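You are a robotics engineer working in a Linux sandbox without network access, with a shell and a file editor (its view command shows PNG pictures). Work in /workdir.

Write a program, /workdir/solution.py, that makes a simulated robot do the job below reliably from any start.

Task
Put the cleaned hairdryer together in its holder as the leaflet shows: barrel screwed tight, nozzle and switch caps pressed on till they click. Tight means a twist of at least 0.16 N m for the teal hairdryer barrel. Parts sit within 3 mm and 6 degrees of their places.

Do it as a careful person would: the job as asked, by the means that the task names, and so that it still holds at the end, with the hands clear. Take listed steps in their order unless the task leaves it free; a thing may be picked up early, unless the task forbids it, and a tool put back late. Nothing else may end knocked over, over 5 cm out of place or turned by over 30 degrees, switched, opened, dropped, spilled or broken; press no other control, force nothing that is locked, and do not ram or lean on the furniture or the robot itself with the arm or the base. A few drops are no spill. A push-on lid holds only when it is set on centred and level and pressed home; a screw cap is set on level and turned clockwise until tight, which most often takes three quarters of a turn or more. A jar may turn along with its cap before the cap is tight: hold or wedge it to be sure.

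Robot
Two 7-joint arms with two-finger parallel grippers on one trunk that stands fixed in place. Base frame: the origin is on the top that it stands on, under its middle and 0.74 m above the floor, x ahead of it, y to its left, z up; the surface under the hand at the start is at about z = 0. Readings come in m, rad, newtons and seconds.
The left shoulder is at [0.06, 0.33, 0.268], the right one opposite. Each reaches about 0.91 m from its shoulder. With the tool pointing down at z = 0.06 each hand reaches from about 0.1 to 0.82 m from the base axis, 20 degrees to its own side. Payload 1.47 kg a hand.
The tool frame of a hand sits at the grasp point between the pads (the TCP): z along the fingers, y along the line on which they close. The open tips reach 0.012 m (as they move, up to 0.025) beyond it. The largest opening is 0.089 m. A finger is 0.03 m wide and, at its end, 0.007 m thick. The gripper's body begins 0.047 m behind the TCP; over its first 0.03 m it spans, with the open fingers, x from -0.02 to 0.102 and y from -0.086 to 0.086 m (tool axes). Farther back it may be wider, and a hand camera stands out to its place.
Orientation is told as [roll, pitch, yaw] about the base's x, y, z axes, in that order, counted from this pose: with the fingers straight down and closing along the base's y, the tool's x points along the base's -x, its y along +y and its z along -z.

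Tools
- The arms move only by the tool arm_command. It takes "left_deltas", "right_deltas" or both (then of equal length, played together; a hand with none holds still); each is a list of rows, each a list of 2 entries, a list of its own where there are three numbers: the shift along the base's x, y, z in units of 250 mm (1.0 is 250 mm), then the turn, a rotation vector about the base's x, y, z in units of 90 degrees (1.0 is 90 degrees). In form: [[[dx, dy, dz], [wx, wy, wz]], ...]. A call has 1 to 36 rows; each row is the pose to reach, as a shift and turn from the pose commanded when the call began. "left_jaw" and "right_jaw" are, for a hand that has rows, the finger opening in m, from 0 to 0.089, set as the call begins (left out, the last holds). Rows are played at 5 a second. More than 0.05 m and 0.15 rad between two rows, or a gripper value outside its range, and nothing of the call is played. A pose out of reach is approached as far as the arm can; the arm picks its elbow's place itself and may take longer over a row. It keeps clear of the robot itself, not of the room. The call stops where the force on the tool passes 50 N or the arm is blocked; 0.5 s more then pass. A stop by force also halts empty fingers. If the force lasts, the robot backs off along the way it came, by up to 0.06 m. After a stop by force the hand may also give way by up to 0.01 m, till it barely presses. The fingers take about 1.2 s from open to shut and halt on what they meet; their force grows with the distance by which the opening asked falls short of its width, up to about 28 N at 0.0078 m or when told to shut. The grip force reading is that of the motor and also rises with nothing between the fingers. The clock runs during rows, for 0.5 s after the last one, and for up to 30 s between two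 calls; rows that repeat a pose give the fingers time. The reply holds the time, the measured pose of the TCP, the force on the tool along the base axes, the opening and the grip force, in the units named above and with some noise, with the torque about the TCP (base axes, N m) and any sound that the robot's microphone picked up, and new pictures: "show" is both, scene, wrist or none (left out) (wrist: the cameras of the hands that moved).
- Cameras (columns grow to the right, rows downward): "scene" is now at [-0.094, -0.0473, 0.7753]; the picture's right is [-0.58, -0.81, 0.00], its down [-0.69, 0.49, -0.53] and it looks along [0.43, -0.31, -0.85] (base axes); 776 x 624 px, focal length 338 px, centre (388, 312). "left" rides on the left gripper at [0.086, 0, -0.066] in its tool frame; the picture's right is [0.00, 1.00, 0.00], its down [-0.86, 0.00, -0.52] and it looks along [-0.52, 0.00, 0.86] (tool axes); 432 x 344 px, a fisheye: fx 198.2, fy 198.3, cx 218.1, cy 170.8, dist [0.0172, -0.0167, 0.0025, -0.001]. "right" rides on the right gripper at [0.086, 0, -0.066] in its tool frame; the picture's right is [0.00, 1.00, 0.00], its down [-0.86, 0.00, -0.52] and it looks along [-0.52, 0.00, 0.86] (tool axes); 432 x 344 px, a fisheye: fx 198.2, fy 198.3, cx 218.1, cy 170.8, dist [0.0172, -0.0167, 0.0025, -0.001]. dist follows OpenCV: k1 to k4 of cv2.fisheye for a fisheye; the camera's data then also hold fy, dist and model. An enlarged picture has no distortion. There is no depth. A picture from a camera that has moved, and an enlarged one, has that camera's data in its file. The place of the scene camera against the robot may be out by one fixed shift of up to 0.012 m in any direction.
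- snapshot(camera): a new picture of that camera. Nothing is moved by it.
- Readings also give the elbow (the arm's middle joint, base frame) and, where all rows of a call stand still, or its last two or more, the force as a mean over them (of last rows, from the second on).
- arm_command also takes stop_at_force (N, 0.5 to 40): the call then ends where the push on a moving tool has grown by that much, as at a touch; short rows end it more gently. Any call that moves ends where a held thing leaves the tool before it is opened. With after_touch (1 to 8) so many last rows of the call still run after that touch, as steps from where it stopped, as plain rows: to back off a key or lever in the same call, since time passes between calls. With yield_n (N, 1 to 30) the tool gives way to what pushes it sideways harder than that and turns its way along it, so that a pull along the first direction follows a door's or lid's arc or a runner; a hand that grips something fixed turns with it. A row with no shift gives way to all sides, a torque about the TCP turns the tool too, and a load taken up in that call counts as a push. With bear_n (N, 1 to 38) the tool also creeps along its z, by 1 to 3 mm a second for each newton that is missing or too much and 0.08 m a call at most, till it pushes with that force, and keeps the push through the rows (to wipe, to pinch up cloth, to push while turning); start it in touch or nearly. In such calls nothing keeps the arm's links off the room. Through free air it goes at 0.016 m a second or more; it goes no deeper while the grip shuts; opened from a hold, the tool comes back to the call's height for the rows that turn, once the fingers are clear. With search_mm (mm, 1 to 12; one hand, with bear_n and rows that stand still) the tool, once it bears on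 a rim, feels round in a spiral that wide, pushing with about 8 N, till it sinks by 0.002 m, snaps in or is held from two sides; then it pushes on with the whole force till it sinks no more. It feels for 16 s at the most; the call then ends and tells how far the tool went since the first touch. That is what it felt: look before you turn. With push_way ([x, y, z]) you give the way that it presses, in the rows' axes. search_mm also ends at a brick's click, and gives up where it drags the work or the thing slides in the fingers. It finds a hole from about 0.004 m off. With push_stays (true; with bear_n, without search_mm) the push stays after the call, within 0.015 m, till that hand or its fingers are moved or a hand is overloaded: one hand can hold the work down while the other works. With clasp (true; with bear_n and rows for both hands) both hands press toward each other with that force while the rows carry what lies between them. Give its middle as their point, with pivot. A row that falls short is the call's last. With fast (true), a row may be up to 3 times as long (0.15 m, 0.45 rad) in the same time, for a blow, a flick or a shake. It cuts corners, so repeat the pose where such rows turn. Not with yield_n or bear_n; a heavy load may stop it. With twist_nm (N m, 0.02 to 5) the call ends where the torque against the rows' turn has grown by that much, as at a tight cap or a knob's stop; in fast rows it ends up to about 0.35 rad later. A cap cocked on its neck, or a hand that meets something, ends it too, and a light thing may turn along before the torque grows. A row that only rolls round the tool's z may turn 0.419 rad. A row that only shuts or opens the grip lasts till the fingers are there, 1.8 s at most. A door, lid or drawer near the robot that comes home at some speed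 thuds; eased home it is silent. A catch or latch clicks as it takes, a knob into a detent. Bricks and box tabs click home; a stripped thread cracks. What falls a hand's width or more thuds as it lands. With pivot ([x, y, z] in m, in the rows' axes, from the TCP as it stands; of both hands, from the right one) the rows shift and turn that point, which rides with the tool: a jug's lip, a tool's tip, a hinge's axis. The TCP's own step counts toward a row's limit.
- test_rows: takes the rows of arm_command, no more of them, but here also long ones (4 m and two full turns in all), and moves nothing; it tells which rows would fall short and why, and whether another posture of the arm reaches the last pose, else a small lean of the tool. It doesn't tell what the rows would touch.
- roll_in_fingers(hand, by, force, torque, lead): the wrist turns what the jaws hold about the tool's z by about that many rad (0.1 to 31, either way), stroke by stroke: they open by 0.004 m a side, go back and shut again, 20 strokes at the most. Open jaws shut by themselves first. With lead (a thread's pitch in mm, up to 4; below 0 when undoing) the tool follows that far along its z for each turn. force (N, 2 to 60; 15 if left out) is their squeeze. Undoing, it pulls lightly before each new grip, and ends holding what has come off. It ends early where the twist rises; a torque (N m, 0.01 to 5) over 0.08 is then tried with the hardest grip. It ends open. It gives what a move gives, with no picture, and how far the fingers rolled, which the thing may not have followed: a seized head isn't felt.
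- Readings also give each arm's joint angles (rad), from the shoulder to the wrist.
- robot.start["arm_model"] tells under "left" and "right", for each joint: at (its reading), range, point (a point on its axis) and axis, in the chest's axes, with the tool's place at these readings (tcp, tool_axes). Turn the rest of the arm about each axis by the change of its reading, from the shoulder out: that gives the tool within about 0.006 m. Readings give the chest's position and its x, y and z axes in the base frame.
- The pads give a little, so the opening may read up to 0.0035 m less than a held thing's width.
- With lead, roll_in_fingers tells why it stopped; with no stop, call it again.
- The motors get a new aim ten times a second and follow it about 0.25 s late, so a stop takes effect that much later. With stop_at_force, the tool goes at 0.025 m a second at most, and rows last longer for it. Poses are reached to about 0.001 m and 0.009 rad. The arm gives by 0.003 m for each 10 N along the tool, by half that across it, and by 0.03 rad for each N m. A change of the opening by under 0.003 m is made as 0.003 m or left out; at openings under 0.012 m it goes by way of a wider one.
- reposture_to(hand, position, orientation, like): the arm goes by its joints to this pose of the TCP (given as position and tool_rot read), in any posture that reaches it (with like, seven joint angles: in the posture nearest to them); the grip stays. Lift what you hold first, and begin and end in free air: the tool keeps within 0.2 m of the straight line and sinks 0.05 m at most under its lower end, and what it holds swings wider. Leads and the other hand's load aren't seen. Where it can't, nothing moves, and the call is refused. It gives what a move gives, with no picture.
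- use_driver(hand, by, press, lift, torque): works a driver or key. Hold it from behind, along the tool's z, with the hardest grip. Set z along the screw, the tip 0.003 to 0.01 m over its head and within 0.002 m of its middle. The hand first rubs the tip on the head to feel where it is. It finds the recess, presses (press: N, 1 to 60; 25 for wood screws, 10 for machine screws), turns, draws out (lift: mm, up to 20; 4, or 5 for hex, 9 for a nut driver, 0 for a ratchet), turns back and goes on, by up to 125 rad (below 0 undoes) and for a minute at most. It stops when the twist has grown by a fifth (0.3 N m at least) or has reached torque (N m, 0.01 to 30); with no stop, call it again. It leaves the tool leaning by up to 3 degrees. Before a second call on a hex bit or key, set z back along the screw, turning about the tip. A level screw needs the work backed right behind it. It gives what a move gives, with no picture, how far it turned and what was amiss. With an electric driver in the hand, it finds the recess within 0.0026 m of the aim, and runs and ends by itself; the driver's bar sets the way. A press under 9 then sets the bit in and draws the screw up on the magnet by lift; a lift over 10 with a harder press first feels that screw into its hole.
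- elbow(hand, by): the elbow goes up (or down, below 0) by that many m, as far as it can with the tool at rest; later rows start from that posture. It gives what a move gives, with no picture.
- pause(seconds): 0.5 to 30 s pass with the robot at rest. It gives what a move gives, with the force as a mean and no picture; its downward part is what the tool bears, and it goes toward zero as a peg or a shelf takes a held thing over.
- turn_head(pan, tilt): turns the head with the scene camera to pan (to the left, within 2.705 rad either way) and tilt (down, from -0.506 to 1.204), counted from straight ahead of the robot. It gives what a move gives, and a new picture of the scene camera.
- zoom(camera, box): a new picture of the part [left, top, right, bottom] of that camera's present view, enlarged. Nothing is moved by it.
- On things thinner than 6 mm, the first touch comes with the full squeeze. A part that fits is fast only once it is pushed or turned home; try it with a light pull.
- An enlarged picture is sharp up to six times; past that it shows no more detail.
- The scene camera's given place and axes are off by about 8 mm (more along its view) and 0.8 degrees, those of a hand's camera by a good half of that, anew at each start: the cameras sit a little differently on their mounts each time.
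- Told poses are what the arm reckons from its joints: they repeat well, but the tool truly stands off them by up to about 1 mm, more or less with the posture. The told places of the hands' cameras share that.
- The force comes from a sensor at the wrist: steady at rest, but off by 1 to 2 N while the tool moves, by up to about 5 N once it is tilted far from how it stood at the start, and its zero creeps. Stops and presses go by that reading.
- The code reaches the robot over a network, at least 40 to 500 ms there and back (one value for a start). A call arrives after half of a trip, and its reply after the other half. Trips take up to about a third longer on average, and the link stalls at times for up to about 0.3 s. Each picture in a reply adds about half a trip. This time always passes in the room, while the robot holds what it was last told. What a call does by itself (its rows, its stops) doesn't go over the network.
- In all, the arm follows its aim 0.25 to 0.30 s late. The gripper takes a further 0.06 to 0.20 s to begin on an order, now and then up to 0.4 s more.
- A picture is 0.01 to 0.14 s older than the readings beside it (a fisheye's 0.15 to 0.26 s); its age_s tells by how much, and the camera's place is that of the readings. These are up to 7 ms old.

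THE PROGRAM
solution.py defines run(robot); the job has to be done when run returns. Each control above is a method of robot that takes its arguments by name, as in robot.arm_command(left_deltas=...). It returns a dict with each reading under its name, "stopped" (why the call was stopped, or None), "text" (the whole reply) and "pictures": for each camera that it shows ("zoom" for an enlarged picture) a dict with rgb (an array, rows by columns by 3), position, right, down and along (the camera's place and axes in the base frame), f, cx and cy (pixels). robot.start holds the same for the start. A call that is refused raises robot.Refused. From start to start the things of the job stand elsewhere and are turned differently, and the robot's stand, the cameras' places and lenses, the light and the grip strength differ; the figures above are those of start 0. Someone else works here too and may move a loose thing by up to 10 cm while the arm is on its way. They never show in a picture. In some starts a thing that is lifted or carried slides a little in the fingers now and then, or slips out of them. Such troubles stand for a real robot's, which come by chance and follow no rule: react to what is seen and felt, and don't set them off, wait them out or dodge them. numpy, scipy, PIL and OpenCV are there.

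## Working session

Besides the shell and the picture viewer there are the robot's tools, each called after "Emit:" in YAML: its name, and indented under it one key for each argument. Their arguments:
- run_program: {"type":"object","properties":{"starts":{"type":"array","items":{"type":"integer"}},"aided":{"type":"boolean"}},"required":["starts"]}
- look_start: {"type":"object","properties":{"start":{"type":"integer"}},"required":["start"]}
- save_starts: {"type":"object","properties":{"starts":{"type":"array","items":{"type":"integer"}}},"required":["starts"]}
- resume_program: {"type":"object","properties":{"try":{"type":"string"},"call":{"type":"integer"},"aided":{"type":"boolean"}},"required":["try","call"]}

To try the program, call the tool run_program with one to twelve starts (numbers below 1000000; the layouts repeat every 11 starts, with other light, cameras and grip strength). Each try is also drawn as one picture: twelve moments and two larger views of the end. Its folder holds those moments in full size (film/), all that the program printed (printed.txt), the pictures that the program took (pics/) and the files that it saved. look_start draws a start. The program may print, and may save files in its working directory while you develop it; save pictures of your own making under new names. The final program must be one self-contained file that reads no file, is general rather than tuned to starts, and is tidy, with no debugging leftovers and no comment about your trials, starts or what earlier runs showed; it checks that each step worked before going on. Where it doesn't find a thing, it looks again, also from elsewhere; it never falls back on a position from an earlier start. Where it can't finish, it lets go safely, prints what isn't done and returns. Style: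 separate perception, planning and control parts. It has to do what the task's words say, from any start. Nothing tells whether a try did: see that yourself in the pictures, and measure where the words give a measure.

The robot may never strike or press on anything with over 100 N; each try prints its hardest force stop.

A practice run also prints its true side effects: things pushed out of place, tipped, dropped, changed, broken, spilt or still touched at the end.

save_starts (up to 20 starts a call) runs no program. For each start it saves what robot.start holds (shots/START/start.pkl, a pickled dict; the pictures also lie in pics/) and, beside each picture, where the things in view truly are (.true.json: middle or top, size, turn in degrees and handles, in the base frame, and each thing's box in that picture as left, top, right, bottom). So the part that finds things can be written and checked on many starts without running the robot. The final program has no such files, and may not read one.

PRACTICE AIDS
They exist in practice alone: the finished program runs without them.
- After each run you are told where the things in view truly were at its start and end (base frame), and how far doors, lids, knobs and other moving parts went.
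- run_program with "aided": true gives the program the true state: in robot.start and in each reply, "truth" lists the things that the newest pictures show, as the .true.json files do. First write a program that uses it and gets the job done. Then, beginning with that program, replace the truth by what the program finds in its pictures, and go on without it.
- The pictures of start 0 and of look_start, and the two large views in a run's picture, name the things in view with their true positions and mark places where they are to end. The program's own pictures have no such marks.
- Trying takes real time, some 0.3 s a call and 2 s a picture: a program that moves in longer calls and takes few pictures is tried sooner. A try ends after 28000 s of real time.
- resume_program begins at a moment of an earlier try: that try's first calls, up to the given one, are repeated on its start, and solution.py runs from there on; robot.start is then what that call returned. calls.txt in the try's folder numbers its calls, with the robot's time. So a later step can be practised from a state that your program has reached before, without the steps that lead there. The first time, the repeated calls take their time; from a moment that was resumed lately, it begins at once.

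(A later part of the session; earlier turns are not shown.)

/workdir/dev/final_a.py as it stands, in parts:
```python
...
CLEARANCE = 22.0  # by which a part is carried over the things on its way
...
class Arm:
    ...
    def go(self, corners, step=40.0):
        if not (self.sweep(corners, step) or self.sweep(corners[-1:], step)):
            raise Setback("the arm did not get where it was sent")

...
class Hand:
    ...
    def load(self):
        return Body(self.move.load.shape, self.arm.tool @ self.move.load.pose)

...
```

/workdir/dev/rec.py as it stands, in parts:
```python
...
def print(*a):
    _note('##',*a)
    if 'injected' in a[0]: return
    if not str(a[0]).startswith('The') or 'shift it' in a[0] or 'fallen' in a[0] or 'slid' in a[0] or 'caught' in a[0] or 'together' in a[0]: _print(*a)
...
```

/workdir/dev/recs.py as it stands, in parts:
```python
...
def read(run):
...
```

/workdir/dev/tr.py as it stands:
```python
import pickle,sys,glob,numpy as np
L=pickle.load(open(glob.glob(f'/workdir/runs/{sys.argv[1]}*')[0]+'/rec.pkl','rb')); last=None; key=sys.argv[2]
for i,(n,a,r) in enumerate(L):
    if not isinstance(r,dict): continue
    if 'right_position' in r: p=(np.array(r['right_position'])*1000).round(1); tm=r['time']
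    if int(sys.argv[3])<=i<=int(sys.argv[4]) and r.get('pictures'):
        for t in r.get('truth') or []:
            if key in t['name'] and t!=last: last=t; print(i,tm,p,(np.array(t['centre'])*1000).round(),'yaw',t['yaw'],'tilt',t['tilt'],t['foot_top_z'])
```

Emit:
run_program:
  starts: [104]
  aided: true

```text
start 104: the program ran to its end; ended at 1602 s after 759 calls; force stops 6, the hardest at 72 N; side effects: none; picture: runs/034_start104/film.png
truly, at the start (base frame, m): teal hairdryer housing middle [0.193, -0.263, 0.027], turned 87.0 degrees; white lint filter middle [0.489, -0.045, 0.011], turned -92.0 degrees; hairdryer fan motor middle [0.296, -0.153, 0.033], turned 97.0 degrees; copper heater coil middle [0.232, -0.091, 0.034], turned -90.0 degrees; beige mica sleeve middle [0.429, -0.39, 0.046], turned -73.0 degrees; steel front grille middle [0.433, -0.315, 0.008], turned -33.0 degrees; teal hairdryer barrel middle [0.344, -0.574, 0.028], turned -179.0 degrees; black hairdryer nozzle middle [0.537, -0.601, 0.031], turned -36.0 degrees; red switch cap middle [0.367, -0.138, 0.007], turned 13.0 degrees; blue switch cap middle [0.189, -0.434, 0.007], turned 91.0 degrees; desk bell middle [0.7, 0.05, 0.428], turned 90.0 degrees; pink gift box left lid wing middle [0.421, 0.121, 0.002], turned to 0.0 degrees (shut 90.0, open 0.0); pink gift box lid flap middle [0.315, 0.023, 0.002], turned to 0.0 degrees (shut 90.0, open 0.0); pink gift box lid middle [0.315, 0.124, 0.002], turned to 0.0 degrees (shut 90.0, open 0.0); pink gift box left back ear middle [0.431, 0.231, 0.002], turned to 0.0 degrees (shut 90.0, open 0.0); leaflet middle [0.592, -0.32, 0.133], turned -90.0 degrees
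truly, at the end (base frame, m): teal hairdryer housing middle [0.323, -0.345, 0.051], turned -91.0 degrees; white lint filter middle [0.334, -0.288, 0.069], turned -94.0 degrees; hairdryer fan motor middle [0.307, -0.285, 0.064], turned 91.0 degrees; copper heater coil middle [0.25, -0.281, 0.051], turned -91.0 degrees; beige mica sleeve middle [0.265, -0.282, 0.054], turned -97.0 degrees; steel front grille middle [0.19, -0.258, 0.008], turned 99.0 degrees; teal hairdryer barrel middle [0.256, -0.282, 0.055], turned -119.0 degrees; black hairdryer nozzle middle [0.23, -0.613, 0.031], turned -89.0 degrees; red switch cap middle [0.367, -0.138, 0.007], turned 13.0 degrees; blue switch cap middle [0.189, -0.434, 0.007], turned 91.0 degrees; pink gift box inner wall middle [0.315, 0.508, 0.002], turned to -0.0 degrees (shut 90.0, open 0.0); pink gift box wall top middle [0.315, 0.481, 0.002], turned to -0.0 degrees (shut 90.0, open 0.0); pink gift box front wall middle [0.315, 0.453, 0.002], turned to -0.0 degrees (shut 90.0, open 0.0); pink gift box right side middle [0.199, 0.342, 0.002], turned to 0.0 degrees (shut 90.0, open 0.0); pink gift box middle [0.315, 0.342, 0.002], turned 180.0 degrees; pink gift box left front ear middle [0.431, 0.454, 0.002], turned to -0.0 degrees (shut 90.0, open 0.0)
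truly, parts that move: pink gift box left lid wing turns from 90 (shut) to 0 (open) degrees: 0 at the start, 0 to 0 on the way, 0 at the end; pink gift box lid flap turns from 90 (shut) to 0 (open) degrees: 0 at the start, 0 to 0 on the way, 0 at the end; pink gift box lid turns from 90 (shut) to 0 (open) degrees: 0 at the start, 0 to 0 on the way, 0 at the end; pink gift box left back ear turns from 90 (shut) to 0 (open) degrees: 0 at the start, 0 to 0 on the way, 0 at the end; pink gift box inner wall turns from 90 (shut) to 0 (open) degrees: -0 at the start, -0 to -0 on the way, -0 at the end; pink gift box wall top turns from 90 (shut) to 0 (open) degrees: -0 at the start, -0 to -0 on the way, -0 at the end; pink gift box front wall turns from 90 (shut) to 0 (open) degrees: -0 at the start, -0 to -0 on the way, -0 at the end; pink gift box right side turns from 90 (shut) to 0 (open) degrees: 0 at the start, 0 to 0 on the way, 0 at the end
The housing has slid by 9.0 mm and 1 degrees in the fingers.
The sleeve has slid by 26.7 mm and 0 degrees in the fingers.
The sleeve has caught 93.6 mm too high.
The sleeve has caught 90.1 mm too high.
The sleeve has caught 9.3 mm too high.
The sleeve has slid by 2.5 mm and 2 degrees in the fingers.
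The sleeve has caught 93.4 mm too high.
The sleeve has caught 91.5 mm too high.
The sleeve has slid by 2.4 mm and 1 degrees in the fingers.
The sleeve has caught 92.5 mm too high.
The sleeve has caught 40.3 mm too high.
Setback: the sleeve does not sit in its place.
The sleeve has caught 38.7 mm too high.
The fingers can't get round the nozzle, so they shift it first.
Setback: the arm did not get where it was sent.
The nozzle has slid by 0.5 mm and 4 degrees in the fingers.
Setback: the part has slipped out of the fingers.
The nozzle has slid by 14.3 mm and 17 degrees in the fingers.
Setback: the arm was stopped in row 13 (right hand): the force on the tool passed its limit at 52 N (the readings are from after the stop); the commanded pose is now the measured one.
Setback: the arm was stopped in row 6 (right hand): the force on the tool passed its limit at 50 N (the readings are from after the stop); the commanded pose is now the measured one.
The nozzle has slid by 0.1 mm and 4 degrees in the fingers.
Setback: the arm was stopped in row 7 (right hand): the force on the tool passed its limit at 58 N (the readings are from after the stop); the commanded pose is now the measured one.
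The nozzle has slid by 0.0 mm and 4 degrees in the fingers.
Setback: the arm was stopped in row 6 (right hand): the force on the tool passed its limit at 52 N (the readings are from after the stop); the commanded pose is now the measured one.
Setback: the arm was stopped in row 2 (right hand): the force on the tool passed its limit at 72 N (the readings are from after the stop); the commanded pose is now the measured one.
The nozzle has slid by 0.1 mm and 4 degrees in the fingers.
Setback: the part has slipped out of the fingers.
Setback: the nozzle did not click.
Setback: the nozzle did not click.
Setback: the nozzle did not click.
Setback: the nozzle did not click.
Setback: the nozzle did not click.
Stopped: the nozzle did not get into its place in 14 moves.
Not done: nozzle, red cap, blue cap.
cpu 181 s, calls 759
```

```bash
cd /workdir; python3 dev/sm.py 034 0 760 2>&1 | grep -v "laid" | cut -c1-170 | sed -n 1,140p
```

```text
54 PLAN housing ('[ 195. -328. 46.] h-33 l35 tw-16', '->', '[ 74. -618. 46.] h270 l35 tw-2', False) [-0.6 -0.8 0.5 2.5 0.4 1.4 2.1] 
68 in hand housing share 0.87 change [0 -0 -0] [0 -0 1] 
75 PLAN housing ('[ 119. -587. 31.] h210 l15 tw-61', '->', '[ 335. -342. 43.] h90 l15 tw79', True) [-0.9 -0.7 -0.4 2.4 -0.3 1.3 0.3] 
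89 in hand housing share 0.65 change [-0 0 9] [0 1 -0] 
89 ## The housing has slid by 9.0 mm and 1 degrees in the fingers. 
106 seated housing True [-0.1 -0.5 0.2 ] tilt 0.1 
106 ## The housing is in its place. 
109 PLAN filter ('[490. -45. 35.] h0 l-0 tw-34', '->', '[ 335. -291. 51.] h15 l-0 tw7', True) [-0.3 -0.7 0.3 2.5 0.2 1.3 2.2 ] 
122 in hand filter share 0.86 change [0 0 -0] [0 -0 -0] 
135 seated filter True [0.2 0.0 0.9] tilt 0.2 
135 ## The filter is in its place. 
138 PLAN motor ('[ 296. -153. 74.] h30 l-0 tw-7', '->', '[ 335. -291. 94.] h15 l-0 tw7', True) [ 0.2 -0.7 -0.1 2.5 -0.0 1.3 -0.7] 
151 in hand motor share 0.95 change [0 0 0] [-0 0 -0] 
166 seated motor True [-0.2 0.4 0.5] tilt 0.1 
166 ## The motor is in its place. 
169 PLAN coil ('[232. -91. 60.] h30 l-0 tw-24', '->', '[ 334. -290. 132.] h30 l-0 tw22', True) [ 0.2 -0.7 -0.0 2.5 -0.0 1.3 -0.7] 
182 in hand coil share 0.88 change [-0 -0 -1] [0 -0 0] 
196 seated coil True [-0.4 -0.5 -0.1] tilt 0.3 
196 ## The coil is in its place. 
199 PLAN sleeve ('[ 429. -390. 80.] h0 l-0 tw9', '->', '[ 334. -291. 130.] h15 l-0 tw7', True) [-0.1 -0.7 0.2 2.5 0.1 1.3 0.1] 
212 in hand sleeve share 0.73 change [0 -0 27] [0 -0 -0] 
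212 ## The sleeve has slid by 26.7 mm and 0 degrees in the fingers. 
216 ## The sleeve has caught 93.6 mm too high. 
220 ## The sleeve has caught 90.1 mm too high. 
221 ## The sleeve has caught 9.3 mm too high. 
226 in hand sleeve share 0.37 change [2 0 -1] [-0 2 -0] 
226 ## The sleeve has slid by 2.5 mm and 2 degrees in the fingers. 
231 ## The sleeve has caught 93.4 mm too high. 
234 ## The sleeve has caught 91.5 mm too high. 
239 in hand sleeve share 0.40 change [1 -0 -2] [0 1 0] 
239 ## The sleeve has slid by 2.4 mm and 1 degrees in the fingers. 
243 ## The sleeve has caught 92.5 mm too high. 
244 ## The sleeve has caught 40.3 mm too high. 
253 seated sleeve False [-2.7 2.1 0.3 ] tilt 0.1 
262 seated sleeve False [-3. 2.0 0.0] tilt 0.2 
262 ## Setback: the sleeve does not sit in its place. 
265 PLAN sleeve ('[ 332. -288. 130.] h15 l-0 tw6', '->', '[ 334. -291. 130.] h15 l0 tw7', True) [ 0.4 -0.7 -0.2 2.5 -0.1 1.3 -1.9] 
278 in hand sleeve share 0.89 change [0 -0 -0] [0 0 -0] 
282 ## The sleeve has caught 38.7 mm too high. 
291 seated sleeve True [0.4 0.1 0.3] tilt 0.1 
291 ## The sleeve is in its place. 
294 PLAN barrel ('[ 343. -558. 32.] h-88 l-35 tw-71', '->', '[ 159. -574. 68.] h240 l61 tw-29', False) [ 0.1 -0.7 0.0 2.5 0.0 1.3 -0.8] 
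308 in hand barrel share 0.85 change [1 0 0] [0 0 -0] 
315 PLAN barrel ('[ 162. -569. 85.] h-62 l0 tw5', '->', '[ 335. -291. 141.] h150 l-0 tw142', True) [-1.4 -0.7 -0.1 2.5 -0.0 1.3 0.6] 
328 in hand barrel share 0.94 change [0 -0 0] [0 0 0] 
363 ## The barrel is tight at 0.2 N m. 
370 seated barrel True [ 1.4 -0.3 0.2] tilt 0.3 
370 ## The barrel is in its place. 
373 PLAN grille ('[ 433. -315. 31.] h0 l-0 tw-2', '->', '[ 336. -291. 186.] h15 l-0 tw7', True) [ 0.2 -0.7 -0.0 2.5 -0.0 1.3 -1. ] 
386 in hand grille share 0.84 change [0 -0 0] [0 0 0] 
397 seated grille True [ 0.6 -0.0 0.3] tilt 0.5 
397 ## The grille is in its place. 
398 PLAN nozzle None [-0.1 -0.7 0.2 2.5 0.1 1.3 0.4] 
399 NUDGE nozzle ('[ 543. -597. 85.] h225 l15 tw-100', ([-30., -30., 0.]), np.True_) 
399 ## The fingers can't get round the nozzle, so they shift it first. 
420 seated nozzle False [ 171.2 -339.7 -145.7 ] tilt 0.0 
423 PLAN nozzle ('[ 507. -631. 31.] h-80 l-0 tw-47', '->', '[ 336. -291. 176.] h45 l0 tw37', True) [-0.7 -0.5 -0.1 2.4 -0.1 1.2 0.0] 
436 ## Setback: the arm did not get where it was sent. 
440 in hand nozzle share 0.38 change [0 0 -1] [0 -0 4] 
440 ## The nozzle has slid by 0.5 mm and 4 degrees in the fingers. 
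442 ## Setback: the part has slipped out of the fingers. 
445 in hand nozzle share 0.53 change [-14 -0 -3] [1 16 4] 
445 ## The nozzle has slid by 14.3 mm and 17 degrees in the fingers. 
447 ## Setback: the arm was stopped in row 13 (right hand): the force on the tool passed its limit at 52 N (the readings are from after the stop); the
450 in hand nozzle share 0.49 change [-0 -0 0] [-0 0 0] 
452 ## Setback: the arm was stopped in row 6 (right hand): the force on the tool passed its limit at 50 N (the readings are from after the stop); the 
455 in hand nozzle share 0.49 change [-0 -0 0] [1 0 4] 
455 ## The nozzle has slid by 0.1 mm and 4 degrees in the fingers. 
457 ## Setback: the arm was stopped in row 7 (right hand): the force on the tool passed its limit at 58 N (the readings are from after the stop); the 
460 in hand nozzle share 0.56 change [-0 -0 -0] [1 -0 4] 
460 ## The nozzle has slid by 0.0 mm and 4 degrees in the fingers. 
462 ## Setback: the arm was stopped in row 6 (right hand): the force on the tool passed its limit at 52 N (the readings are from after the stop); the 
465 in hand nozzle share 0.48 change [0 -0 -0] [0 0 1] 
468 ## Setback: the arm was stopped in row 2 (right hand): the force on the tool passed its limit at 72 N (the readings are from after the stop); the 
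471 in hand nozzle share 0.47 change [-0 0 -0] [1 0 4] 
471 ## The nozzle has slid by 0.1 mm and 4 degrees in the fingers. 
474 ## Setback: the part has slipped out of the fingers. 
501 seated nozzle False [ -63.6 -379.1 -145.7 ] tilt 0.0 
504 PLAN nozzle ('[ 272. -670. 31.] h-59 l-0 tw-1', '->', '[ 336. -291. 176.] h60 l-0 tw52', True) [-1. -0.5 -0.2 2.3 -0.1 1.2 0.1] 
517 in hand nozzle share 0.87 change [0 0 -0] [0 -0 -0] 
522 ## Setback: the nozzle did not click. 
525 in hand nozzle share 0.86 change [0 -0 -0] [-0 -0 0] 
557 seated nozzle False [-105.9 -322.9 -145.7 ] tilt 0.0 
560 PLAN nozzle ('[ 230. -614. 31.] h-62 l-0 tw-3', '->', '[ 336. -291. 176.] h60 l0 tw52', True) [-1.0 -0.5 -0.2 2.3 -0.1 1.2 0.1] 
573 in hand nozzle share 0.86 change [0 -0 -0] [-0 -0 0] 
578 ## Setback: the nozzle did not click. 
581 in hand nozzle share 0.86 change [0 -1 0] [-0 0 0] 
613 seated nozzle False [-106.9 -323.1 -145.7 ] tilt 0.0 
616 PLAN nozzle ('[ 229. -614. 31.] h-31 l-0 tw29', '->', '[ 336. -291. 176.] h90 l0 tw82', True) [-1.1 -0.5 -0.1 2.3 -0.1 1.2 0.0] 
629 in hand nozzle share 0.92 change [0 -0 -0] [-0 -0 0] 
634 ## Setback: the nozzle did not click. 
637 in hand nozzle share 0.92 change [0 -0 -0] [-0 -0 0] 
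669 seated nozzle False [-106.3 -322.6 -145.7 ] tilt 0.0 
672 PLAN nozzle ('[ 230. -614. 31.] h-90 l-0 tw-31', '->', '[ 336. -291. 176.] h60 l-0 tw52', True) [-1.2 -0.5 -0.1 2.3 -0.0 1.2 0.0] 
685 in hand nozzle share 0.85 change [0 -0 -0] [-0 -0 0] 
691 ## Setback: the nozzle did not click. 
694 in hand nozzle share 0.86 change [0 -0 -0] [-0 -0 0] 
726 seated nozzle False [-106.7 -322.1 -145.7 ] tilt 0.0 
729 PLAN nozzle ('[ 229. -613. 31.] h-0 l-0 tw59', '->', '[ 336. -291. 176.] h-60 l-0 tw-68', True) [-1.2 -0.5 -0.1 2.3 -0.0 1.2 0.0] 
742 in hand nozzle share 0.88 change [0 0 0] [0 0 0] 
748 ## Setback: the nozzle did not click. 
748 ## Stopped: the nozzle did not get into its place in 14 moves. 
751 in hand nozzle share 0.88 change [0 1 0] [0 0 -0] 
759 ## Not done: nozzle, red cap, blue cap. 
```

```bash
cd /workdir; cat dev/lg.sh; awk '$1>=421 && $1<=476' runs/034_start104/dev.txt | cut -c1-330; python3 dev/tr.py 034 nozzle 415 480 2>&1 | tail -20;  python3 dev/tr.py 034 housing 370 480 2>&1 | tail
```

```text
#!/bin/bash
# lg.sh RUN [from call] [to call] [grep -v pattern]: short dev log; failed test_rows are only counted
awk -v a=${2:-0} -v b=${3:-99999} '($1+0>=a && $1+0<=b) || $1 !~ /^[0-9]+$/' /workdir/runs/$1*/dev.txt | sed -E "s/.stops so far[^]]*N.,? ?//" | grep -v "cmd {} .*\[\]$" | awk '/^[0-9]+ test:/{n++;next} n{print "   ("n" failed tests)";n=0} {print}' | grep -v "right_jaw': 0.0[1-9]\|stop_at_force': 5\|overview\|^4[0-9] laid" | sed -E "s/\[\"?.?stopped in row/[row/; s/the commanded pose.*//; s/\(right hand\)//; s/  +/ /g; s/the force on the tool changed by as much as was asked/TOUCH/; s/'//g; s/, push_way: \[0, 0, -1\]//; s/\[ /[/g; s/ \]/]/g; s/,//g" | cut -c1-${W:-190} | grep -v "${4:-XXXX}" | head -${N:-70}
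423 PLAN nozzle ('[ 507. -631.   31.] h-80 l-0 tw-47', '->', '[ 336. -291.  176.] h45 l0 tw37', True) [-0.71 -0.52 -0.19  2.4  -0.1   1.26  0.09]
424   cmd {'right_jaw': 0.066} [ 254.1 -596.5  269.4] F [-0.2, 0.3, 0.0] T [-0.05, -0.02, 0.01] w 0.0657 q7 0.091 []
426 overview [('blue cap', 0.49), ('nozzle', 0.72)]
428 laid nozzle 1 [ 507.32 -630.94   31.  ] tilt 0 share 0.80 c 0.61
430   cmd {'stop_at_force': 5} [ 507.4 -631.3   36. ] F [-0.2, 0.4, -0.2] T [-0.06, -0.05, 0.0] w 0.0657 q7 0.867 []
431   cmd {'stop_at_force': 5} [ 508.1 -630.5   30.9] F [0.3, 0.3, 0.1] T [-0.05, 0.04, 0.01] w 0.0657 q7 0.871 []
432 laid nozzle 1 [ 507.47 -631.14   31.  ] tilt 0 share 0.84 c 0.63
433   cmd {'right_jaw': 0.0} [ 508.1 -630.5   31. ] F [-0.3, 0.3, 0.0] T [-0.03, -0.04, 0.0] w 0.0515 q7 0.869 []
436 ## Setback: the arm did not get where it was sent.
437   cmd {'right_jaw': 0.0} [ 338.7 -290.   222.2] F [0.4, 0.6, 31.0] T [0.96, 0.36, 0.0] w 0.0508 q7 -0.726 []
440 in hand nozzle share 0.38 change [ 0.01  0.12 -0.51] [ 0.05 -0.09  4.15]
440 ## The nozzle has slid by 0.5 mm and 4 degrees in the fingers.
442   cmd {} [ 316.1 -501.1   77.3] F [-0.3, -0.1, 1.0] T [-0.07, -0.01, -0.01] w 0.0189 q7 -0.216 ['stopped in row 18 (right hand): the held thing left the tool; the commanded pose is now the measured one']
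442 ## Setback: the part has slipped out of the fingers.
443   cmd {'right_jaw': 0.0} [ 316.3 -501.6   78. ] F [-0.2, -0.2, 2.0] T [-0.02, -0.02, -0.01] w 0.0161 q7 -0.216 []
445 in hand nozzle share 0.53 change [-13.91  -0.02  -3.46] [ 0.54 16.05  4.04]
445 ## The nozzle has slid by 14.3 mm and 17 degrees in the fingers.
447   cmd {} [ 243.5 -631.4   78.7] F [-1.7, 0.6, 4.5] T [0.0, -0.07, 0.01] w 0.0149 q7 0.038 ['stops so far: 1, the hardest at 52 N', 'stopped in row 13 (right hand): the force on the tool passed its limit at 52 N (the readings are from after the stop); the commanded pose is now the measured one']
447 ## Setback: the arm was stopped in row 13 (right hand): the force on the tool passed its limit at 52 N (the readings are from after the stop); the commanded pose is now the measured one.
448   cmd {'right_jaw': 0.0} [ 243.4 -631.6   78.7] F [-1.3, 0.4, 3.5] T [-0.04, -0.1, 0.01] w 0.0149 q7 0.035 ['stops so far: 1, the hardest at 52 N']
449   cmd {} [ 243.7 -630.3  103. ] F [-0.2, 0.4, -0.3] T [-0.05, -0.01, 0.0] w 0.0149 q7 0.056 ['stops so far: 1, the hardest at 52 N']
450 in hand nozzle share 0.49 change [-0.07 -0.05  0.1 ] [-0.    0.18  0.18]
452   cmd {} [ 240.5 -628.8   78.3] F [-0.5, -0.1, 1.1] T [0.0, -0.05, 0.0] w 0.0155 q7 0.052 ['stops so far: 2, the hardest at 52 N', 'stopped in row 6 (right hand): the force on the tool passed its limit at 50 N (the readings are from after the stop); the commanded pose is now the measured one']
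452 ## Setback: the arm was stopped in row 6 (right hand): the force on the tool passed its limit at 50 N (the readings are from after the stop); the commanded pose is now the measured one.
453   cmd {'right_jaw': 0.0} [ 240.2 -628.7   78.3] F [0.0, 0.3, 0.3] T [-0.04, -0.03, 0.0] w 0.0155 q7 0.052 ['stops so far: 2, the hardest at 52 N']
454   cmd {} [ 240.2 -628.9  102.5] F [-0.3, 0.2, -0.2] T [-0.02, -0.04, 0.0] w 0.0152 q7 0.07 ['stops so far: 2, the hardest at 52 N']
455 in hand nozzle share 0.49 change [-0.04 -0.09  0.07] [1.1  0.14 4.13]
455 ## The nozzle has slid by 0.1 mm and 4 degrees in the fingers.
457   cmd {} [ 241.2 -631.9   77.6] F [-0.4, 0.6, 4.2] T [-0.02, 0.01, -0.01] w 0.0155 q7 0.054 ['stops so far: 3, the hardest at 58 N', 'stopped in row 7 (right hand): the force on the tool passed its limit at 58 N (the readings are from after the stop); the commanded pose is now the measured one']
457 ## Setback: the arm was stopped in row 7 (right hand): the force on the tool passed its limit at 58 N (the readings are from after the stop); the commanded pose is now the measured one.
458   cmd {'right_jaw': 0.0} [ 241.2 -631.9   77.6] F [-0.5, 0.6, 4.2] T [-0.06, -0.03, 0.01] w 0.0155 q7 0.054 ['stops so far: 3, the hardest at 58 N']
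459   cmd {} [ 240.9 -631.6  102. ] F [-0.2, 0.3, -0.3] T [-0.03, -0.02, -0.01] w 0.0155 q7 0.073 ['stops so far: 3, the hardest at 58 N']
460 in hand nozzle share 0.56 change [-0.   -0.02 -0.01] [ 1.1  -0.01  3.95]
460 ## The nozzle has slid by 0.0 mm and 4 degrees in the fingers.
462   cmd {} [ 234.7 -622.7   79.1] F [-1.1, 0.4, 3.4] T [-0.04, -0.03, -0.02] w 0.0139 q7 0.054 ['stops so far: 4, the hardest at 58 N', 'stopped in row 6 (right hand): the force on the tool passed its limit at 52 N (the readings are from after the stop); the commanded pose is now the measured one']
462 ## Setback: the arm was stopped in row 6 (right hand): the force on the tool passed its limit at 52 N (the readings are from after the stop); the commanded pose is now the measured one.
463   cmd {'right_jaw': 0.0} [ 234.7 -622.7   79.1] F [-1.2, 0.6, 3.7] T [-0.08, -0.04, -0.02] w 0.0139 q7 0.054 ['stops so far: 4, the hardest at 58 N']
464   cmd {} [ 234.9 -621.6  102.7] F [-0.1, 0.2, -0.3] T [-0.02, -0.01, 0.0] w 0.0139 q7 0.075 ['stops so far: 4, the hardest at 58 N']
465 in hand nozzle share 0.48 change [ 0.02 -0.21 -0.23] [0.   0.07 0.58]
467   cmd {} [ 241.1 -631.8   77.6] F [-5.2, 10.1, 46.4] T [-0.36, -0.11, -0.01] w 0.0139 q7 0.052 ['stops so far: 4, the hardest at 58 N']
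468   cmd {} [ 240.6 -631.3   77.8] F [0.4, -0.4, 0.8] T [0.02, 0.03, 0.0] w 0.0136 q7 0.056 ['stops so far: 5, the hardest at 72 N', 'stopped in row 2 (right hand): the force on the tool passed its limit at 72 N (the readings are from after the stop); the commanded pose is now the measured one']
468 ## Setback: the arm was stopped in row 2 (right hand): the force on the tool passed its limit at 72 N (the readings are from after the stop); the commanded pose is now the measured one.
469   cmd {'right_jaw': 0.0} [ 241.7 -632.5   77.3] F [-0.6, 0.5, 4.1] T [-0.08, -0.04, 0.0] w 0.0136 q7 0.054 ['stops so far: 5, the hardest at 72 N']
470   cmd {} [ 241.4 -631.9  101.6] F [-0.1, 0.1, -0.3] T [0.01, -0.02, 0.01] w 0.0136 q7 0.075 ['stops so far: 5, the hardest at 72 N']
471 in hand nozzle share 0.47 change [-0.    0.06 -0.06] [1.1  0.01 3.77]
471 ## The nozzle has slid by 0.1 mm and 4 degrees in the fingers.
473   cmd {} [ 240.5 -629.6   76.8] F [-6.1, 11.6, 46.5] T [-0.31, -0.2, -0.02] w 0.0139 q7 0.054 ['stops so far: 5, the hardest at 72 N']
474   cmd {} [ 240.2 -629.4   75.1] F [0.3, -0.1, -1.0] T [0.03, 0.03, -0.01] w 0.0 q7 0.054 ['stops so far: 6, the hardest at 72 N', 'stopped in row 2 (right hand): the force on the tool passed its limit at 62 N (the readings are from after the stop); the commanded pose is now the measured one']
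474 ## Setback: the part has slipped out of the fingers.
475   cmd {'right_jaw': 0.0} [ 240.3 -629.4   75.7] F [-0.1, 0.0, -0.3] T [0.01, -0.02, 0.0] w 0.0 q7 0.054 ['stops so far: 6, the hardest at 72 N']
476   cmd {} [ 230.5 -612.7  269.9] F [-0.2, 0.1, -0.2] T [0.0, -0.02, 0.0] w 0.0 q7 0.143 ['stops so far: 6, the hardest at 72 N']
416 963.6 [ 379.9 -409.9  270. ] [ 508. -631.   31.] yaw -36.0 tilt 0 [0.0, 0.062]
440 1008.6 [ 338.5 -290.8  247.2] [ 346. -281.  221.] yaw 95.0 tilt 10 [0.185, 0.257]
445 1018.0 [ 315.6 -500.9  102.2] [ 350. -509.   55.] yaw -5.0 tilt 3 [0.023, 0.087]
450 1026.2 [ 243.7 -630.3  103. ] [ 265. -658.   55.] yaw -46.0 tilt 0 [0.024, 0.086]
455 1033.2 [ 240.2 -628.9  102.5] [ 261. -657.   56.] yaw -48.0 tilt 1 [0.024, 0.087]
460 1040.3 [ 240.9 -631.6  102. ] [ 262. -660.   55.] yaw -48.0 tilt 0 [0.024, 0.086]
465 1047.2 [ 234.9 -621.6  102.7] [ 254. -653.   56.] yaw -55.0 tilt 4 [0.023, 0.089]
471 1056.0 [ 241.4 -631.9  101.6] [ 261. -663.   55.] yaw -57.0 tilt 0 [0.024, 0.086]
478 1067.1 [ 116.7 -624.8  270.1] [ 273. -670.   31.] yaw -29.0 tilt 0 [0.0, 0.062]
370 868.3 [ 334.9 -291.   200.8] [ 335. -352.   39.] yaw -91.0 tilt 0 [0.012, 0.066]
440 1008.6 [ 338.5 -290.8  247.2] [ 329. -352.   50.] yaw -91.0 tilt 22 [0.011, 0.089]
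445 1018.0 [ 315.6 -500.9  102.2] [ 327. -352.   50.] yaw -91.0 tilt 26 [0.011, 0.089]
```

```bash
cd /workdir; cat > dev/mv.py <<'E'
# mv.py RUN a b: commanded end vs reached, joints
import pickle,sys,glob,numpy as np
np.set_printoptions(precision=2,suppress=True,linewidth=200)
L=pickle.load(open(glob.glob(f'/workdir/runs/{sys.argv[1]}*')[0]+'/rec.pkl','rb')); p=None
for i,(n,a,r) in enumerate(L):
    if not isinstance(r,dict) or 'right_position' not in r: continue
    q=np.array(r['right_position'])*1000
    if int(sys.argv[2])<=i<=int(sys.argv[3]) and n not in('zoom','test_rows','snapshot'):
        rows=a.get('right_deltas'); aim=p+np.array(rows[-1][0])*250 if rows else q
        print(i,n[:4],len(rows or []),'aim',aim.round(),'at',q.round(),'rot',(np.degrees(r['right_tool_rot'])).round(),'F',np.array(r['right_contact_force']).round(),'w %.1f'%(r['right_grip_width']*1000),'q',np.array(r['right_joint angles']).round(1),(r['stopped'] or '')[:25])
    p=q
E
python3 dev/mv.py 034 421 476 | cut -c1-220
```

```text
421 arm_ 6 aim [ 254. -596.  270.] at [ 254. -596.  269.] rot [  0.   0. 126.] F [ 0.  0. -0.] w 0.0 q [-0.7 -0.5 -0.2  2.4 -0.1  1.3  0.1] 
424 arm_ 1 aim [ 254. -596.  269.] at [ 254. -596.  269.] rot [  0.   0. 126.] F [-0.  0.  0.] w 65.7 q [-0.7 -0.5 -0.2  2.4 -0.1  1.3  0.1] 
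425 arm_ 13 aim [ 507. -631.  151.] at [ 507. -631.  150.] rot [  0.  -0. 100.] F [-0.  0.  0.] w 65.7 q [-0.7  0.3  0.1  1.9 -0.   1.   0.8] 
427 arm_ 4 aim [ 507. -631.  101.] at [ 507. -630.  101.] rot [ 0.  0. 99.] F [-0.  0.  0.] w 65.7 q [-0.7  0.4  0.1  1.9 -0.1  0.8  0.9] 
429 arm_ 3 aim [ 507. -631.  101.] at [ 507. -631.  101.] rot [-0. -0. 99.] F [-0.  0.  0.] w 65.7 q [-0.7  0.4  0.1  1.9 -0.1  0.8  0.8] 
430 arm_ 15 aim [ 507. -631.   36.] at [ 507. -631.   36.] rot [  0.   0. 100.] F [-0.  0. -0.] w 65.7 q [-0.7  0.5  0.1  2.  -0.1  0.7  0.9] 
431 arm_ 4 aim [ 507. -631.   31.] at [ 508. -630.   31.] rot [  0.   0. 100.] F [0. 0. 0.] w 65.7 q [-0.7  0.5  0.1  2.  -0.1  0.7  0.9] 
433 arm_ 1 aim [ 508. -630.   31.] at [ 508. -630.   31.] rot [  0.   0. 100.] F [-0.  0.  0.] w 51.5 q [-0.7  0.5  0.1  2.  -0.1  0.7  0.9] 
435 arm_ 34 aim [ 336. -291.  216.] at [ 340. -291.  228.] rot [  -0.    1. -135.] F [ 1. -1. 20.] w 49.3 q [ 0.  -0.7  0.1  2.6  0.1  1.2 -0.7] 
436 arm_ 3 aim [ 336. -291.  216.] at [ 339. -290.  222.] rot [  -0.    1. -135.] F [ 1.  0. 31.] w 50.5 q [ 0.  -0.7  0.1  2.6  0.1  1.2 -0.7] 
437 arm_ 1 aim [ 339. -290.  222.] at [ 339. -290.  222.] rot [  -1.    1. -135.] F [ 0.  1. 31.] w 50.8 q [ 0.  -0.7  0.1  2.6  0.1  1.2 -0.7] 
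438 arm_ 6 aim [ 339. -290.  247.] at [ 332. -292.  228.] rot [   0.   -1. -135.] F [-0.  0. -0.] w 49.9 q [ 0.  -0.7  0.1  2.6  0.1  1.2 -0.7] 
439 arm_ 5 aim [ 339. -290.  247.] at [ 338. -291.  247.] rot [  -1.    1. -135.] F [-0.  0. -0.] w 49.9 q [-0.  -0.7  0.1  2.6  0.1  1.2 -0.7] 
442 arm_ 29 aim [ 230. -612.   56.] at [ 316. -501.   77.] rot [  0.   0. 160.] F [-0. -0.  1.] w 18.9 q [-0.5 -0.3 -0.1  2.8 -0.   0.6 -0.2] stopped in row 18 (right 
443 arm_ 1 aim [ 316. -501.   77.] at [ 316. -502.   78.] rot [  0.   0. 160.] F [-0. -0.  2.] w 16.1 q [-0.5 -0.3 -0.1  2.8 -0.   0.6 -0.2] 
444 arm_ 6 aim [ 316. -502.  103.] at [ 316. -501.  102.] rot [  0.   0. 160.] F [-0.  0. -0.] w 15.2 q [-0.5 -0.3 -0.1  2.8 -0.   0.7 -0.2] 
447 arm_ 14 aim [ 237. -624.   56.] at [ 244. -631.   79.] rot [ -1.  -1. 120.] F [-2.  1.  4.] w 14.9 q [-0.8 -0.1 -0.3  2.6 -0.   0.6  0. ] stopped in row 13 (right 
448 arm_ 1 aim [ 244. -631.   79.] at [ 243. -632.   79.] rot [ -1.  -1. 120.] F [-1.  0.  4.] w 14.9 q [-0.8 -0.1 -0.3  2.6 -0.   0.6  0. ] 
449 arm_ 6 aim [ 243. -632.  104.] at [ 244. -630.  103.] rot [ -1.  -1. 120.] F [-0.  0. -0.] w 14.9 q [-0.8 -0.2 -0.3  2.6 -0.1  0.7  0.1] 
452 arm_ 7 aim [ 237. -624.   56.] at [ 240. -629.   78.] rot [  0.  -3. 120.] F [-0. -0.  1.] w 15.5 q [-0.7 -0.1 -0.3  2.6 -0.   0.7  0.1] stopped in row 6 (right h
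453 arm_ 1 aim [ 240. -629.   78.] at [ 240. -629.   78.] rot [  0.  -3. 120.] F [0. 0. 0.] w 15.5 q [-0.7 -0.1 -0.3  2.6 -0.   0.7  0.1] 
454 arm_ 6 aim [ 240. -629.  103.] at [ 240. -629.  102.] rot [  0.  -3. 120.] F [-0.  0. -0.] w 15.2 q [-0.8 -0.2 -0.3  2.6 -0.1  0.7  0.1] 
457 arm_ 7 aim [ 237. -624.   56.] at [ 241. -632.   78.] rot [  0.  -2. 120.] F [-0.  1.  4.] w 15.5 q [-0.7 -0.1 -0.3  2.6 -0.   0.6  0.1] stopped in row 7 (right h
458 arm_ 1 aim [ 241. -632.   78.] at [ 241. -632.   78.] rot [  0.  -2. 120.] F [-0.  1.  4.] w 15.5 q [-0.7 -0.1 -0.3  2.6 -0.   0.6  0.1] 
459 arm_ 6 aim [ 241. -632.  103.] at [ 241. -632.  102.] rot [  0.  -2. 120.] F [-0.  0. -0.] w 15.5 q [-0.7 -0.2 -0.3  2.6 -0.1  0.7  0.1] 
462 arm_ 7 aim [ 237. -624.   56.] at [ 235. -623.   79.] rot [  0.  -3. 120.] F [-1.  0.  3.] w 13.9 q [-0.7 -0.1 -0.3  2.6 -0.1  0.7  0.1] stopped in row 6 (right h
463 arm_ 1 aim [ 235. -623.   79.] at [ 235. -623.   79.] rot [  0.  -3. 120.] F [-1.  1.  4.] w 13.9 q [-0.7 -0.1 -0.3  2.6 -0.1  0.7  0.1] 
464 arm_ 6 aim [ 235. -623.  104.] at [ 235. -622.  103.] rot [  0.  -3. 120.] F [-0.  0. -0.] w 13.9 q [-0.7 -0.2 -0.3  2.6 -0.1  0.8  0.1] 
467 arm_ 8 aim [ 237. -624.   56.] at [ 241. -632.   78.] rot [ -0.  -1. 120.] F [-5. 10. 46.] w 13.9 q [-0.7 -0.1 -0.3  2.6 -0.   0.6  0.1] 
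468 arm_ 3 aim [ 237. -624.   56.] at [ 241. -631.   78.] rot [ -0.  -1. 120.] F [ 0. -0.  1.] w 13.6 q [-0.7 -0.1 -0.3  2.6 -0.1  0.6  0.1] stopped in row 2 (right h
469 arm_ 1 aim [ 241. -631.   78.] at [ 242. -632.   77.] rot [ -0.  -1. 120.] F [-1.  0.  4.] w 13.6 q [-0.7 -0.1 -0.3  2.6 -0.   0.6  0.1] 
470 arm_ 6 aim [ 242. -632.  102.] at [ 241. -632.  102.] rot [ -0.  -1. 120.] F [-0.  0. -0.] w 13.6 q [-0.7 -0.2 -0.3  2.6 -0.1  0.7  0.1] 
473 arm_ 7 aim [ 237. -624.   56.] at [ 240. -630.   77.] rot [  0.  -2. 120.] F [-6. 12. 46.] w 13.9 q [-0.7 -0.1 -0.3  2.6 -0.   0.6  0.1] 
474 arm_ 3 aim [ 237. -624.   56.] at [ 240. -629.   75.] rot [  0.  -2. 120.] F [ 0. -0. -1.] w 0.0 q [-0.7 -0.1 -0.3  2.6 -0.1  0.6  0.1] stopped in row 2 (right h
475 arm_ 1 aim [ 240. -629.   75.] at [ 240. -629.   76.] rot [  0.  -2. 120.] F [-0.  0. -0.] w 0.0 q [-0.7 -0.1 -0.3  2.6 -0.1  0.6  0.1] 
476 arm_ 9 aim [ 230. -613.  270.] at [ 230. -613.  270.] rot [  0.   0. 120.] F [-0.  0. -0.] w 0.0 q [-0.7 -0.5 -0.3  2.4 -0.1  1.3  0.1] 
```

```bash
cd /workdir
cat dev/c1.py; cat dev/recs.py 2>/dev/null | head -40; ls runs | tr '\n' ' '; ls runs/033_start104/pics | sed -n 1,6p
```

```text
# coil test set
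from off import *
import re
def mount_of(run):
    l=[x for x in open(glob.glob(f'/workdir/runs/{run}*')[0]+'/dev.txt') if ' mount ' in x][1]
    v=[float(x) for x in re.findall(r'-?\d+\.\d*',l)]; m=Mount(); m.error=shift(*v[:3])@turn(*np.array(v[3:])/1000); return m
def views(V,a,b): return [v for i,v in V.items() if a<=i<=b and v.fisheye is None]
if __name__=='__main__':
  ims=[]
  for run,cases in (('025_start23',[((1,42),(429,92)),((281,281),(429,92)),((285,285),(429,92)),((293,305),(251,-646)),((313,313),(251,-646)),((315,315),(251,-646))]),
                  ('025_start13',[((1,42),(431,14)),((128,134),(347,-2)),((146,146),(347,-2)),((154,166),(398,-562)),((174,174),(398,-562)),((176,176),(398,-562)),((184,184),(398,-562)),((188,188),(398,-562))])):
    L,V,T=load(run,mount_of(run))
    for (a,b),c in cases:
        sc=Scene(); vs=views(V,a,b); out=[]; best=None
        for rest in COIL.rests:
            for body in sightings(resting(COIL,rest,c),vs,40,most=2):
                r=sc.lay_over(on_table(body),vs); r[0]>0.5 and out.append('%s %s h%.0f s%.2f c%.2f'%(rest,body.middle[:2].round(1),bearing(body.pose[:3,2])/DEG,*r))
                if best is None or r[0]>best[0]: best=(r[0],body)
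        print(run[-2:],a,len(vs),' | '.join(out))
        if len(vs)==1 and best: ims.append(overlay(vs[0],[best[1]]))
  cv2.imwrite('/workdir/pics/v.png',np.vstack([np.hstack(ims[r*4:r*4+4]) for r in range(2)])[...,::-1])
import pickle,glob,cv2,os
def read(run):
    d=glob.glob(f'/workdir/runs/{run}*')[0]; L=pickle.load(open(d+'/rec.pkl','rb'))
    F=sorted(glob.glob(d+'/pics/*.png'),key=lambda f:int(os.path.basename(f).split('_')[0])); first=[f for f in F if os.path.basename(f).startswith('000')]; F=iter(F[len(first):])
    for i,(n,a,r) in enumerate(L):
        if isinstance(r,dict):
            for k,p in (r.get('pictures') or {}).items():
                if p['rgb'] is None:
                    f=next(F) if i else d+'/pics/000_%s.png'%k
                    p['rgb']=cv2.imread(f)[...,::-1].copy()
                elif p['rgb'].ndim==1: p['rgb']=cv2.imdecode(p['rgb'],1)[...,::-1].copy()
    return L
002_start1 003_start1 004_start1 005_start1 006_start0 007_start1 008_start1 009_start1 010_start1 011_start1 012_start1 013_start1 014_start1 015_start1 016_start20 017_start26 017_start27 017_start34 018_start12 019_start22 019_start23 019_start38 020_start23 021_start23 022_start23 023_start11 023_start12 023_start13 023_start14 024_start12 024_start14 024_start15 024_start16 025_start13 025_start23 026_start16 026_start17 026_start18 026_start19 026_start21 026_start31 027_start18 027_start31 027_start33 027_start35 027_start36 027_start37 028_start40 028_start41 028_start42 028_start43 028_start44 028_start45 029_start46 029_start47 029_start48 029_start49 029_start50 029_start51 030_start52 030_start53 030_start54 030_start55 030_start56 030_start57 031_start58 031_start59 031_start60 031_start61 031_start62 031_start63 032_start64 032_start65 032_start66 032_start67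 032_start68 032_start69 033_start102 033_start103 033_start104 033_start105 033_start106 033_start107 034_start104 000_left.json
000_left.png
000_right.json
000_right.png
000_scene.json
000_scene.png
```

```bash
cd /workdir; cat > dev/sl.py <<'E'
# slides: estimated vs true, over runs
import pickle,sys,glob,re,numpy as np
from scipy.spatial.transform import Rotation as R
np.set_printoptions(precision=0,suppress=True,linewidth=200)
rows=[]
for d in sorted(glob.glob('/workdir/runs/03[0-9]*')+glob.glob('/workdir/runs/02[6-9]*')):
    try: L=pickle.load(open(d+'/rec.pkl','rb')); txt=open(d+'/dev.txt').read()
    except Exception: continue
    def tool(i):
        while not(isinstance(L[i][2],dict) and 'right_position' in L[i][2]): i-=1
        r=L[i][2]; return np.array(r['right_position'])*1000, R.from_euler('xyz',r['right_tool_rot']).as_matrix()@np.diag([-1,1,-1]), r['right_grip_width']*1000
    def truth(i,name):
        for t in L[i][2].get('truth') or []:
            if all(w in t['name'] for w in name.split()): return t
    for m in re.finditer(r'^(\d+) in hand (.+?) share (\S+) change \[(.*?)\] \[(.*?)\]',txt,re.M):
        i=int(m[1]); name=m[2]; j=i-1
        while j>0 and not(L[j][0]=='zoom' and L[j-1][0]=='arm_command' and L[j-1][1].get('right_jaw')==0): j-=1
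        a,b=truth(j,name),truth(i,name)
        if not a or not b: rows.append((d[-11:],i,name,float(m[3]),None)); continue
        (pa,Ra,wa),(pb,Rb,wb)=tool(j),tool(i)
        ch=(np.array(b['centre'])*1000-pb)@Rb-(np.array(a['centre'])*1000-pa)@Ra
        rows.append((d[-11:],i,name,float(m[3]),ch,np.fromstring(m[4],sep=' '),np.fromstring(m[5],sep=' '),a['tilt'],b['tilt'],wb-wa))
ok=[r for r in rows if r[4] is not None]
print(len(rows),len(ok))
still=[r for r in ok if np.linalg.norm(r[4])<2.2]
for n in sorted({r[2] for r in still}):
    s=np.array([r[3] for r in still if r[2]==n]); print(n,len(s),'share min %.2f p5 %.2f med %.2f'%(s.min(),np.percentile(s,5),np.median(s)),'false slides',sum((np.linalg.norm(r[5])>1.5 or np.linalg.norm(r[6])>2.5) for r in still if r[2]==n))
for r in ok:
    if np.linalg.norm(r[4])>=2.2: print(r[0],r[1],r[2],r[3],'true',r[4],'est',r[5],r[6],'tilt',r[7],r[8],'dw %.1f'%r[9])
print([r[:4] for r in rows if r[4] is None])
E
python3 dev/sl.py 2>&1 | tail -80 | cut -c1-400
```

```text
413 413
barrel 64 share min 0.50 p5 0.72 med 0.90 false slides 3
blue cap 22 share min 0.70 p5 0.74 med 0.91 false slides 2
coil 43 share min 0.57 p5 0.64 med 0.82 false slides 0
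filter 41 share min 0.72 p5 0.77 med 0.85 false slides 0
grille 25 share min 0.79 p5 0.81 med 0.84 false slides 0
housing 42 share min 0.76 p5 0.78 med 0.86 false slides 1
motor 36 share min 0.72 p5 0.89 med 0.94 false slides 1
nozzle 45 share min 0.50 p5 0.63 med 0.82 false slides 4
red cap 31 share min 0.71 p5 0.79 med 0.91 false slides 8
sleeve 35 share min 0.72 p5 0.78 med 0.89 false slides 0
026_start16 68 housing 0.88 true [-0.  1.  2.] est [1. 0. 0.] [ 0.  1. -0.] tilt 0 3 dw 0.0
026_start16 150 motor 0.97 true [-0. -1.  5.] est [-0.  0.  4.] [ 0. -0.  0.] tilt 0 0 dw 0.0
026_start16 208 sleeve 0.8 true [ 0. -0.  5.] est [-0. -0.  5.] [ 0. -0. -0.] tilt 0 0 dw -0.3
027_start33 199 motor 0.89 true [0. 0. 5.] est [0. 0. 6.] [ 0.  0. -0.] tilt 0 0 dw 0.0
027_start36 277 barrel 0.64 true [-6. -1.  8.] est [ 1.  0. 12.] [ 0. 14.  0.] tilt 96 1 dw -0.3
027_start37 137 housing 0.83 true [-1. -1.  4.] est [1. 0. 2.] [ 0.  0. -0.] tilt 0 1 dw 0.0
028_start45 67 housing 0.88 true [ 2.  0. -0.] est [ 0. -0.  0.] [ 0. -0. -0.] tilt 0 0 dw 0.0
029_start47 297 barrel 0.93 true [-0.  1.  3.] est [0. 0. 2.] [-0.  0. -0.] tilt 0 0 dw -0.4
029_start50 443 barrel 0.9 true [ 2.  0. -1.] est [ 3. -0. -2.] [0. 7. 0.] tilt 0 8 dw -0.8
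029_start51 521 nozzle 0.41 true [ 8. -5. 26.] est [14.  0. 23.] [-0. 16.  1.] tilt 118 117 dw -10.8
030_start55 80 housing 0.78 true [4. 4. 3.] est [ 3. -0.  9.] [0. 9. 0.] tilt 0 5 dw -1.0
030_start55 89 housing 0.79 true [4. 4. 1.] est [ 0. -0.  0.] [ 0.  0. -0.] tilt 0 9 dw -1.3
030_start55 98 housing 0.8 true [ 3.  4. -1.] est [-5.  0. -7.] [-0. -8.  0.] tilt 0 11 dw -1.3
030_start55 109 housing 0.83 true [ 0.  5. -6.] est [-4.  0. -7.] [  0. -11.  -0.] tilt 0 13 dw -1.3
031_start59 844 sleeve 0.86 true [ 0. -1.  6.] est [-0. -0.  6.] [-0. -1. -0.] tilt 0 1 dw -0.3
031_start60 204 filter 0.91 true [-1.  2. -1.] est [-2. -0.  0.] [-0.  1. -0.] tilt 141 50 dw 0.0
031_start61 661 sleeve 0.92 true [-1. -0.  6.] est [-0.  0.  6.] [-0. -0. -0.] tilt 180 180 dw -0.3
032_start67 340 nozzle 0.78 true [ 2. -1.  0.] est [0. 0. 0.] [ 0. -0.  4.] tilt 0 0 dw -0.6
34_start104 89 housing 0.65 true [-0. -1.  8.] est [-0.  0.  9.] [ 0.  1. -0.] tilt 0 0 dw 0.0
34_start104 212 sleeve 0.73 true [-1. -1. 30.] est [ 0. -0. 27.] [ 0. -0. -0.] tilt 0 0 dw -0.6
34_start104 226 sleeve 0.37 true [ 2.  3. 28.] est [ 2.  0. -1.] [-0.  2. -0.] tilt 0 2 dw 0.0
34_start104 239 sleeve 0.4 true [ 1. -4. 24.] est [ 1. -0. -2.] [0. 1. 0.] tilt 0 5 dw 0.3
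34_start104 440 nozzle 0.38 true [11. -2. 26.] est [ 0.  0. -1.] [ 0. -0.  4.] tilt 0 10 dw -1.6
34_start104 445 nozzle 0.53 true [34. -4. 47.] est [-14.  -0.  -3.] [ 1. 16.  4.] tilt 0 3 dw -36.3
34_start104 450 nozzle 0.49 true [35. -4. 47.] est [-0. -0.  0.] [-0.  0.  0.] tilt 0 0 dw -36.6
34_start104 455 nozzle 0.49 true [36. -4. 45.] est [-0. -0.  0.] [1. 0. 4.] tilt 0 1 dw -36.3
34_start104 460 nozzle 0.56 true [36. -4. 46.] est [-0. -0. -0.] [ 1. -0.  4.] tilt 0 0 dw -36.0
34_start104 465 nozzle 0.48 true [39. -1. 45.] est [ 0. -0. -0.] [0. 0. 1.] tilt 0 4 dw -37.6
34_start104 471 nozzle 0.47 true [37. -2. 46.] est [-0.  0. -0.] [1. 0. 4.] tilt 0 0 dw -37.9
[]
```

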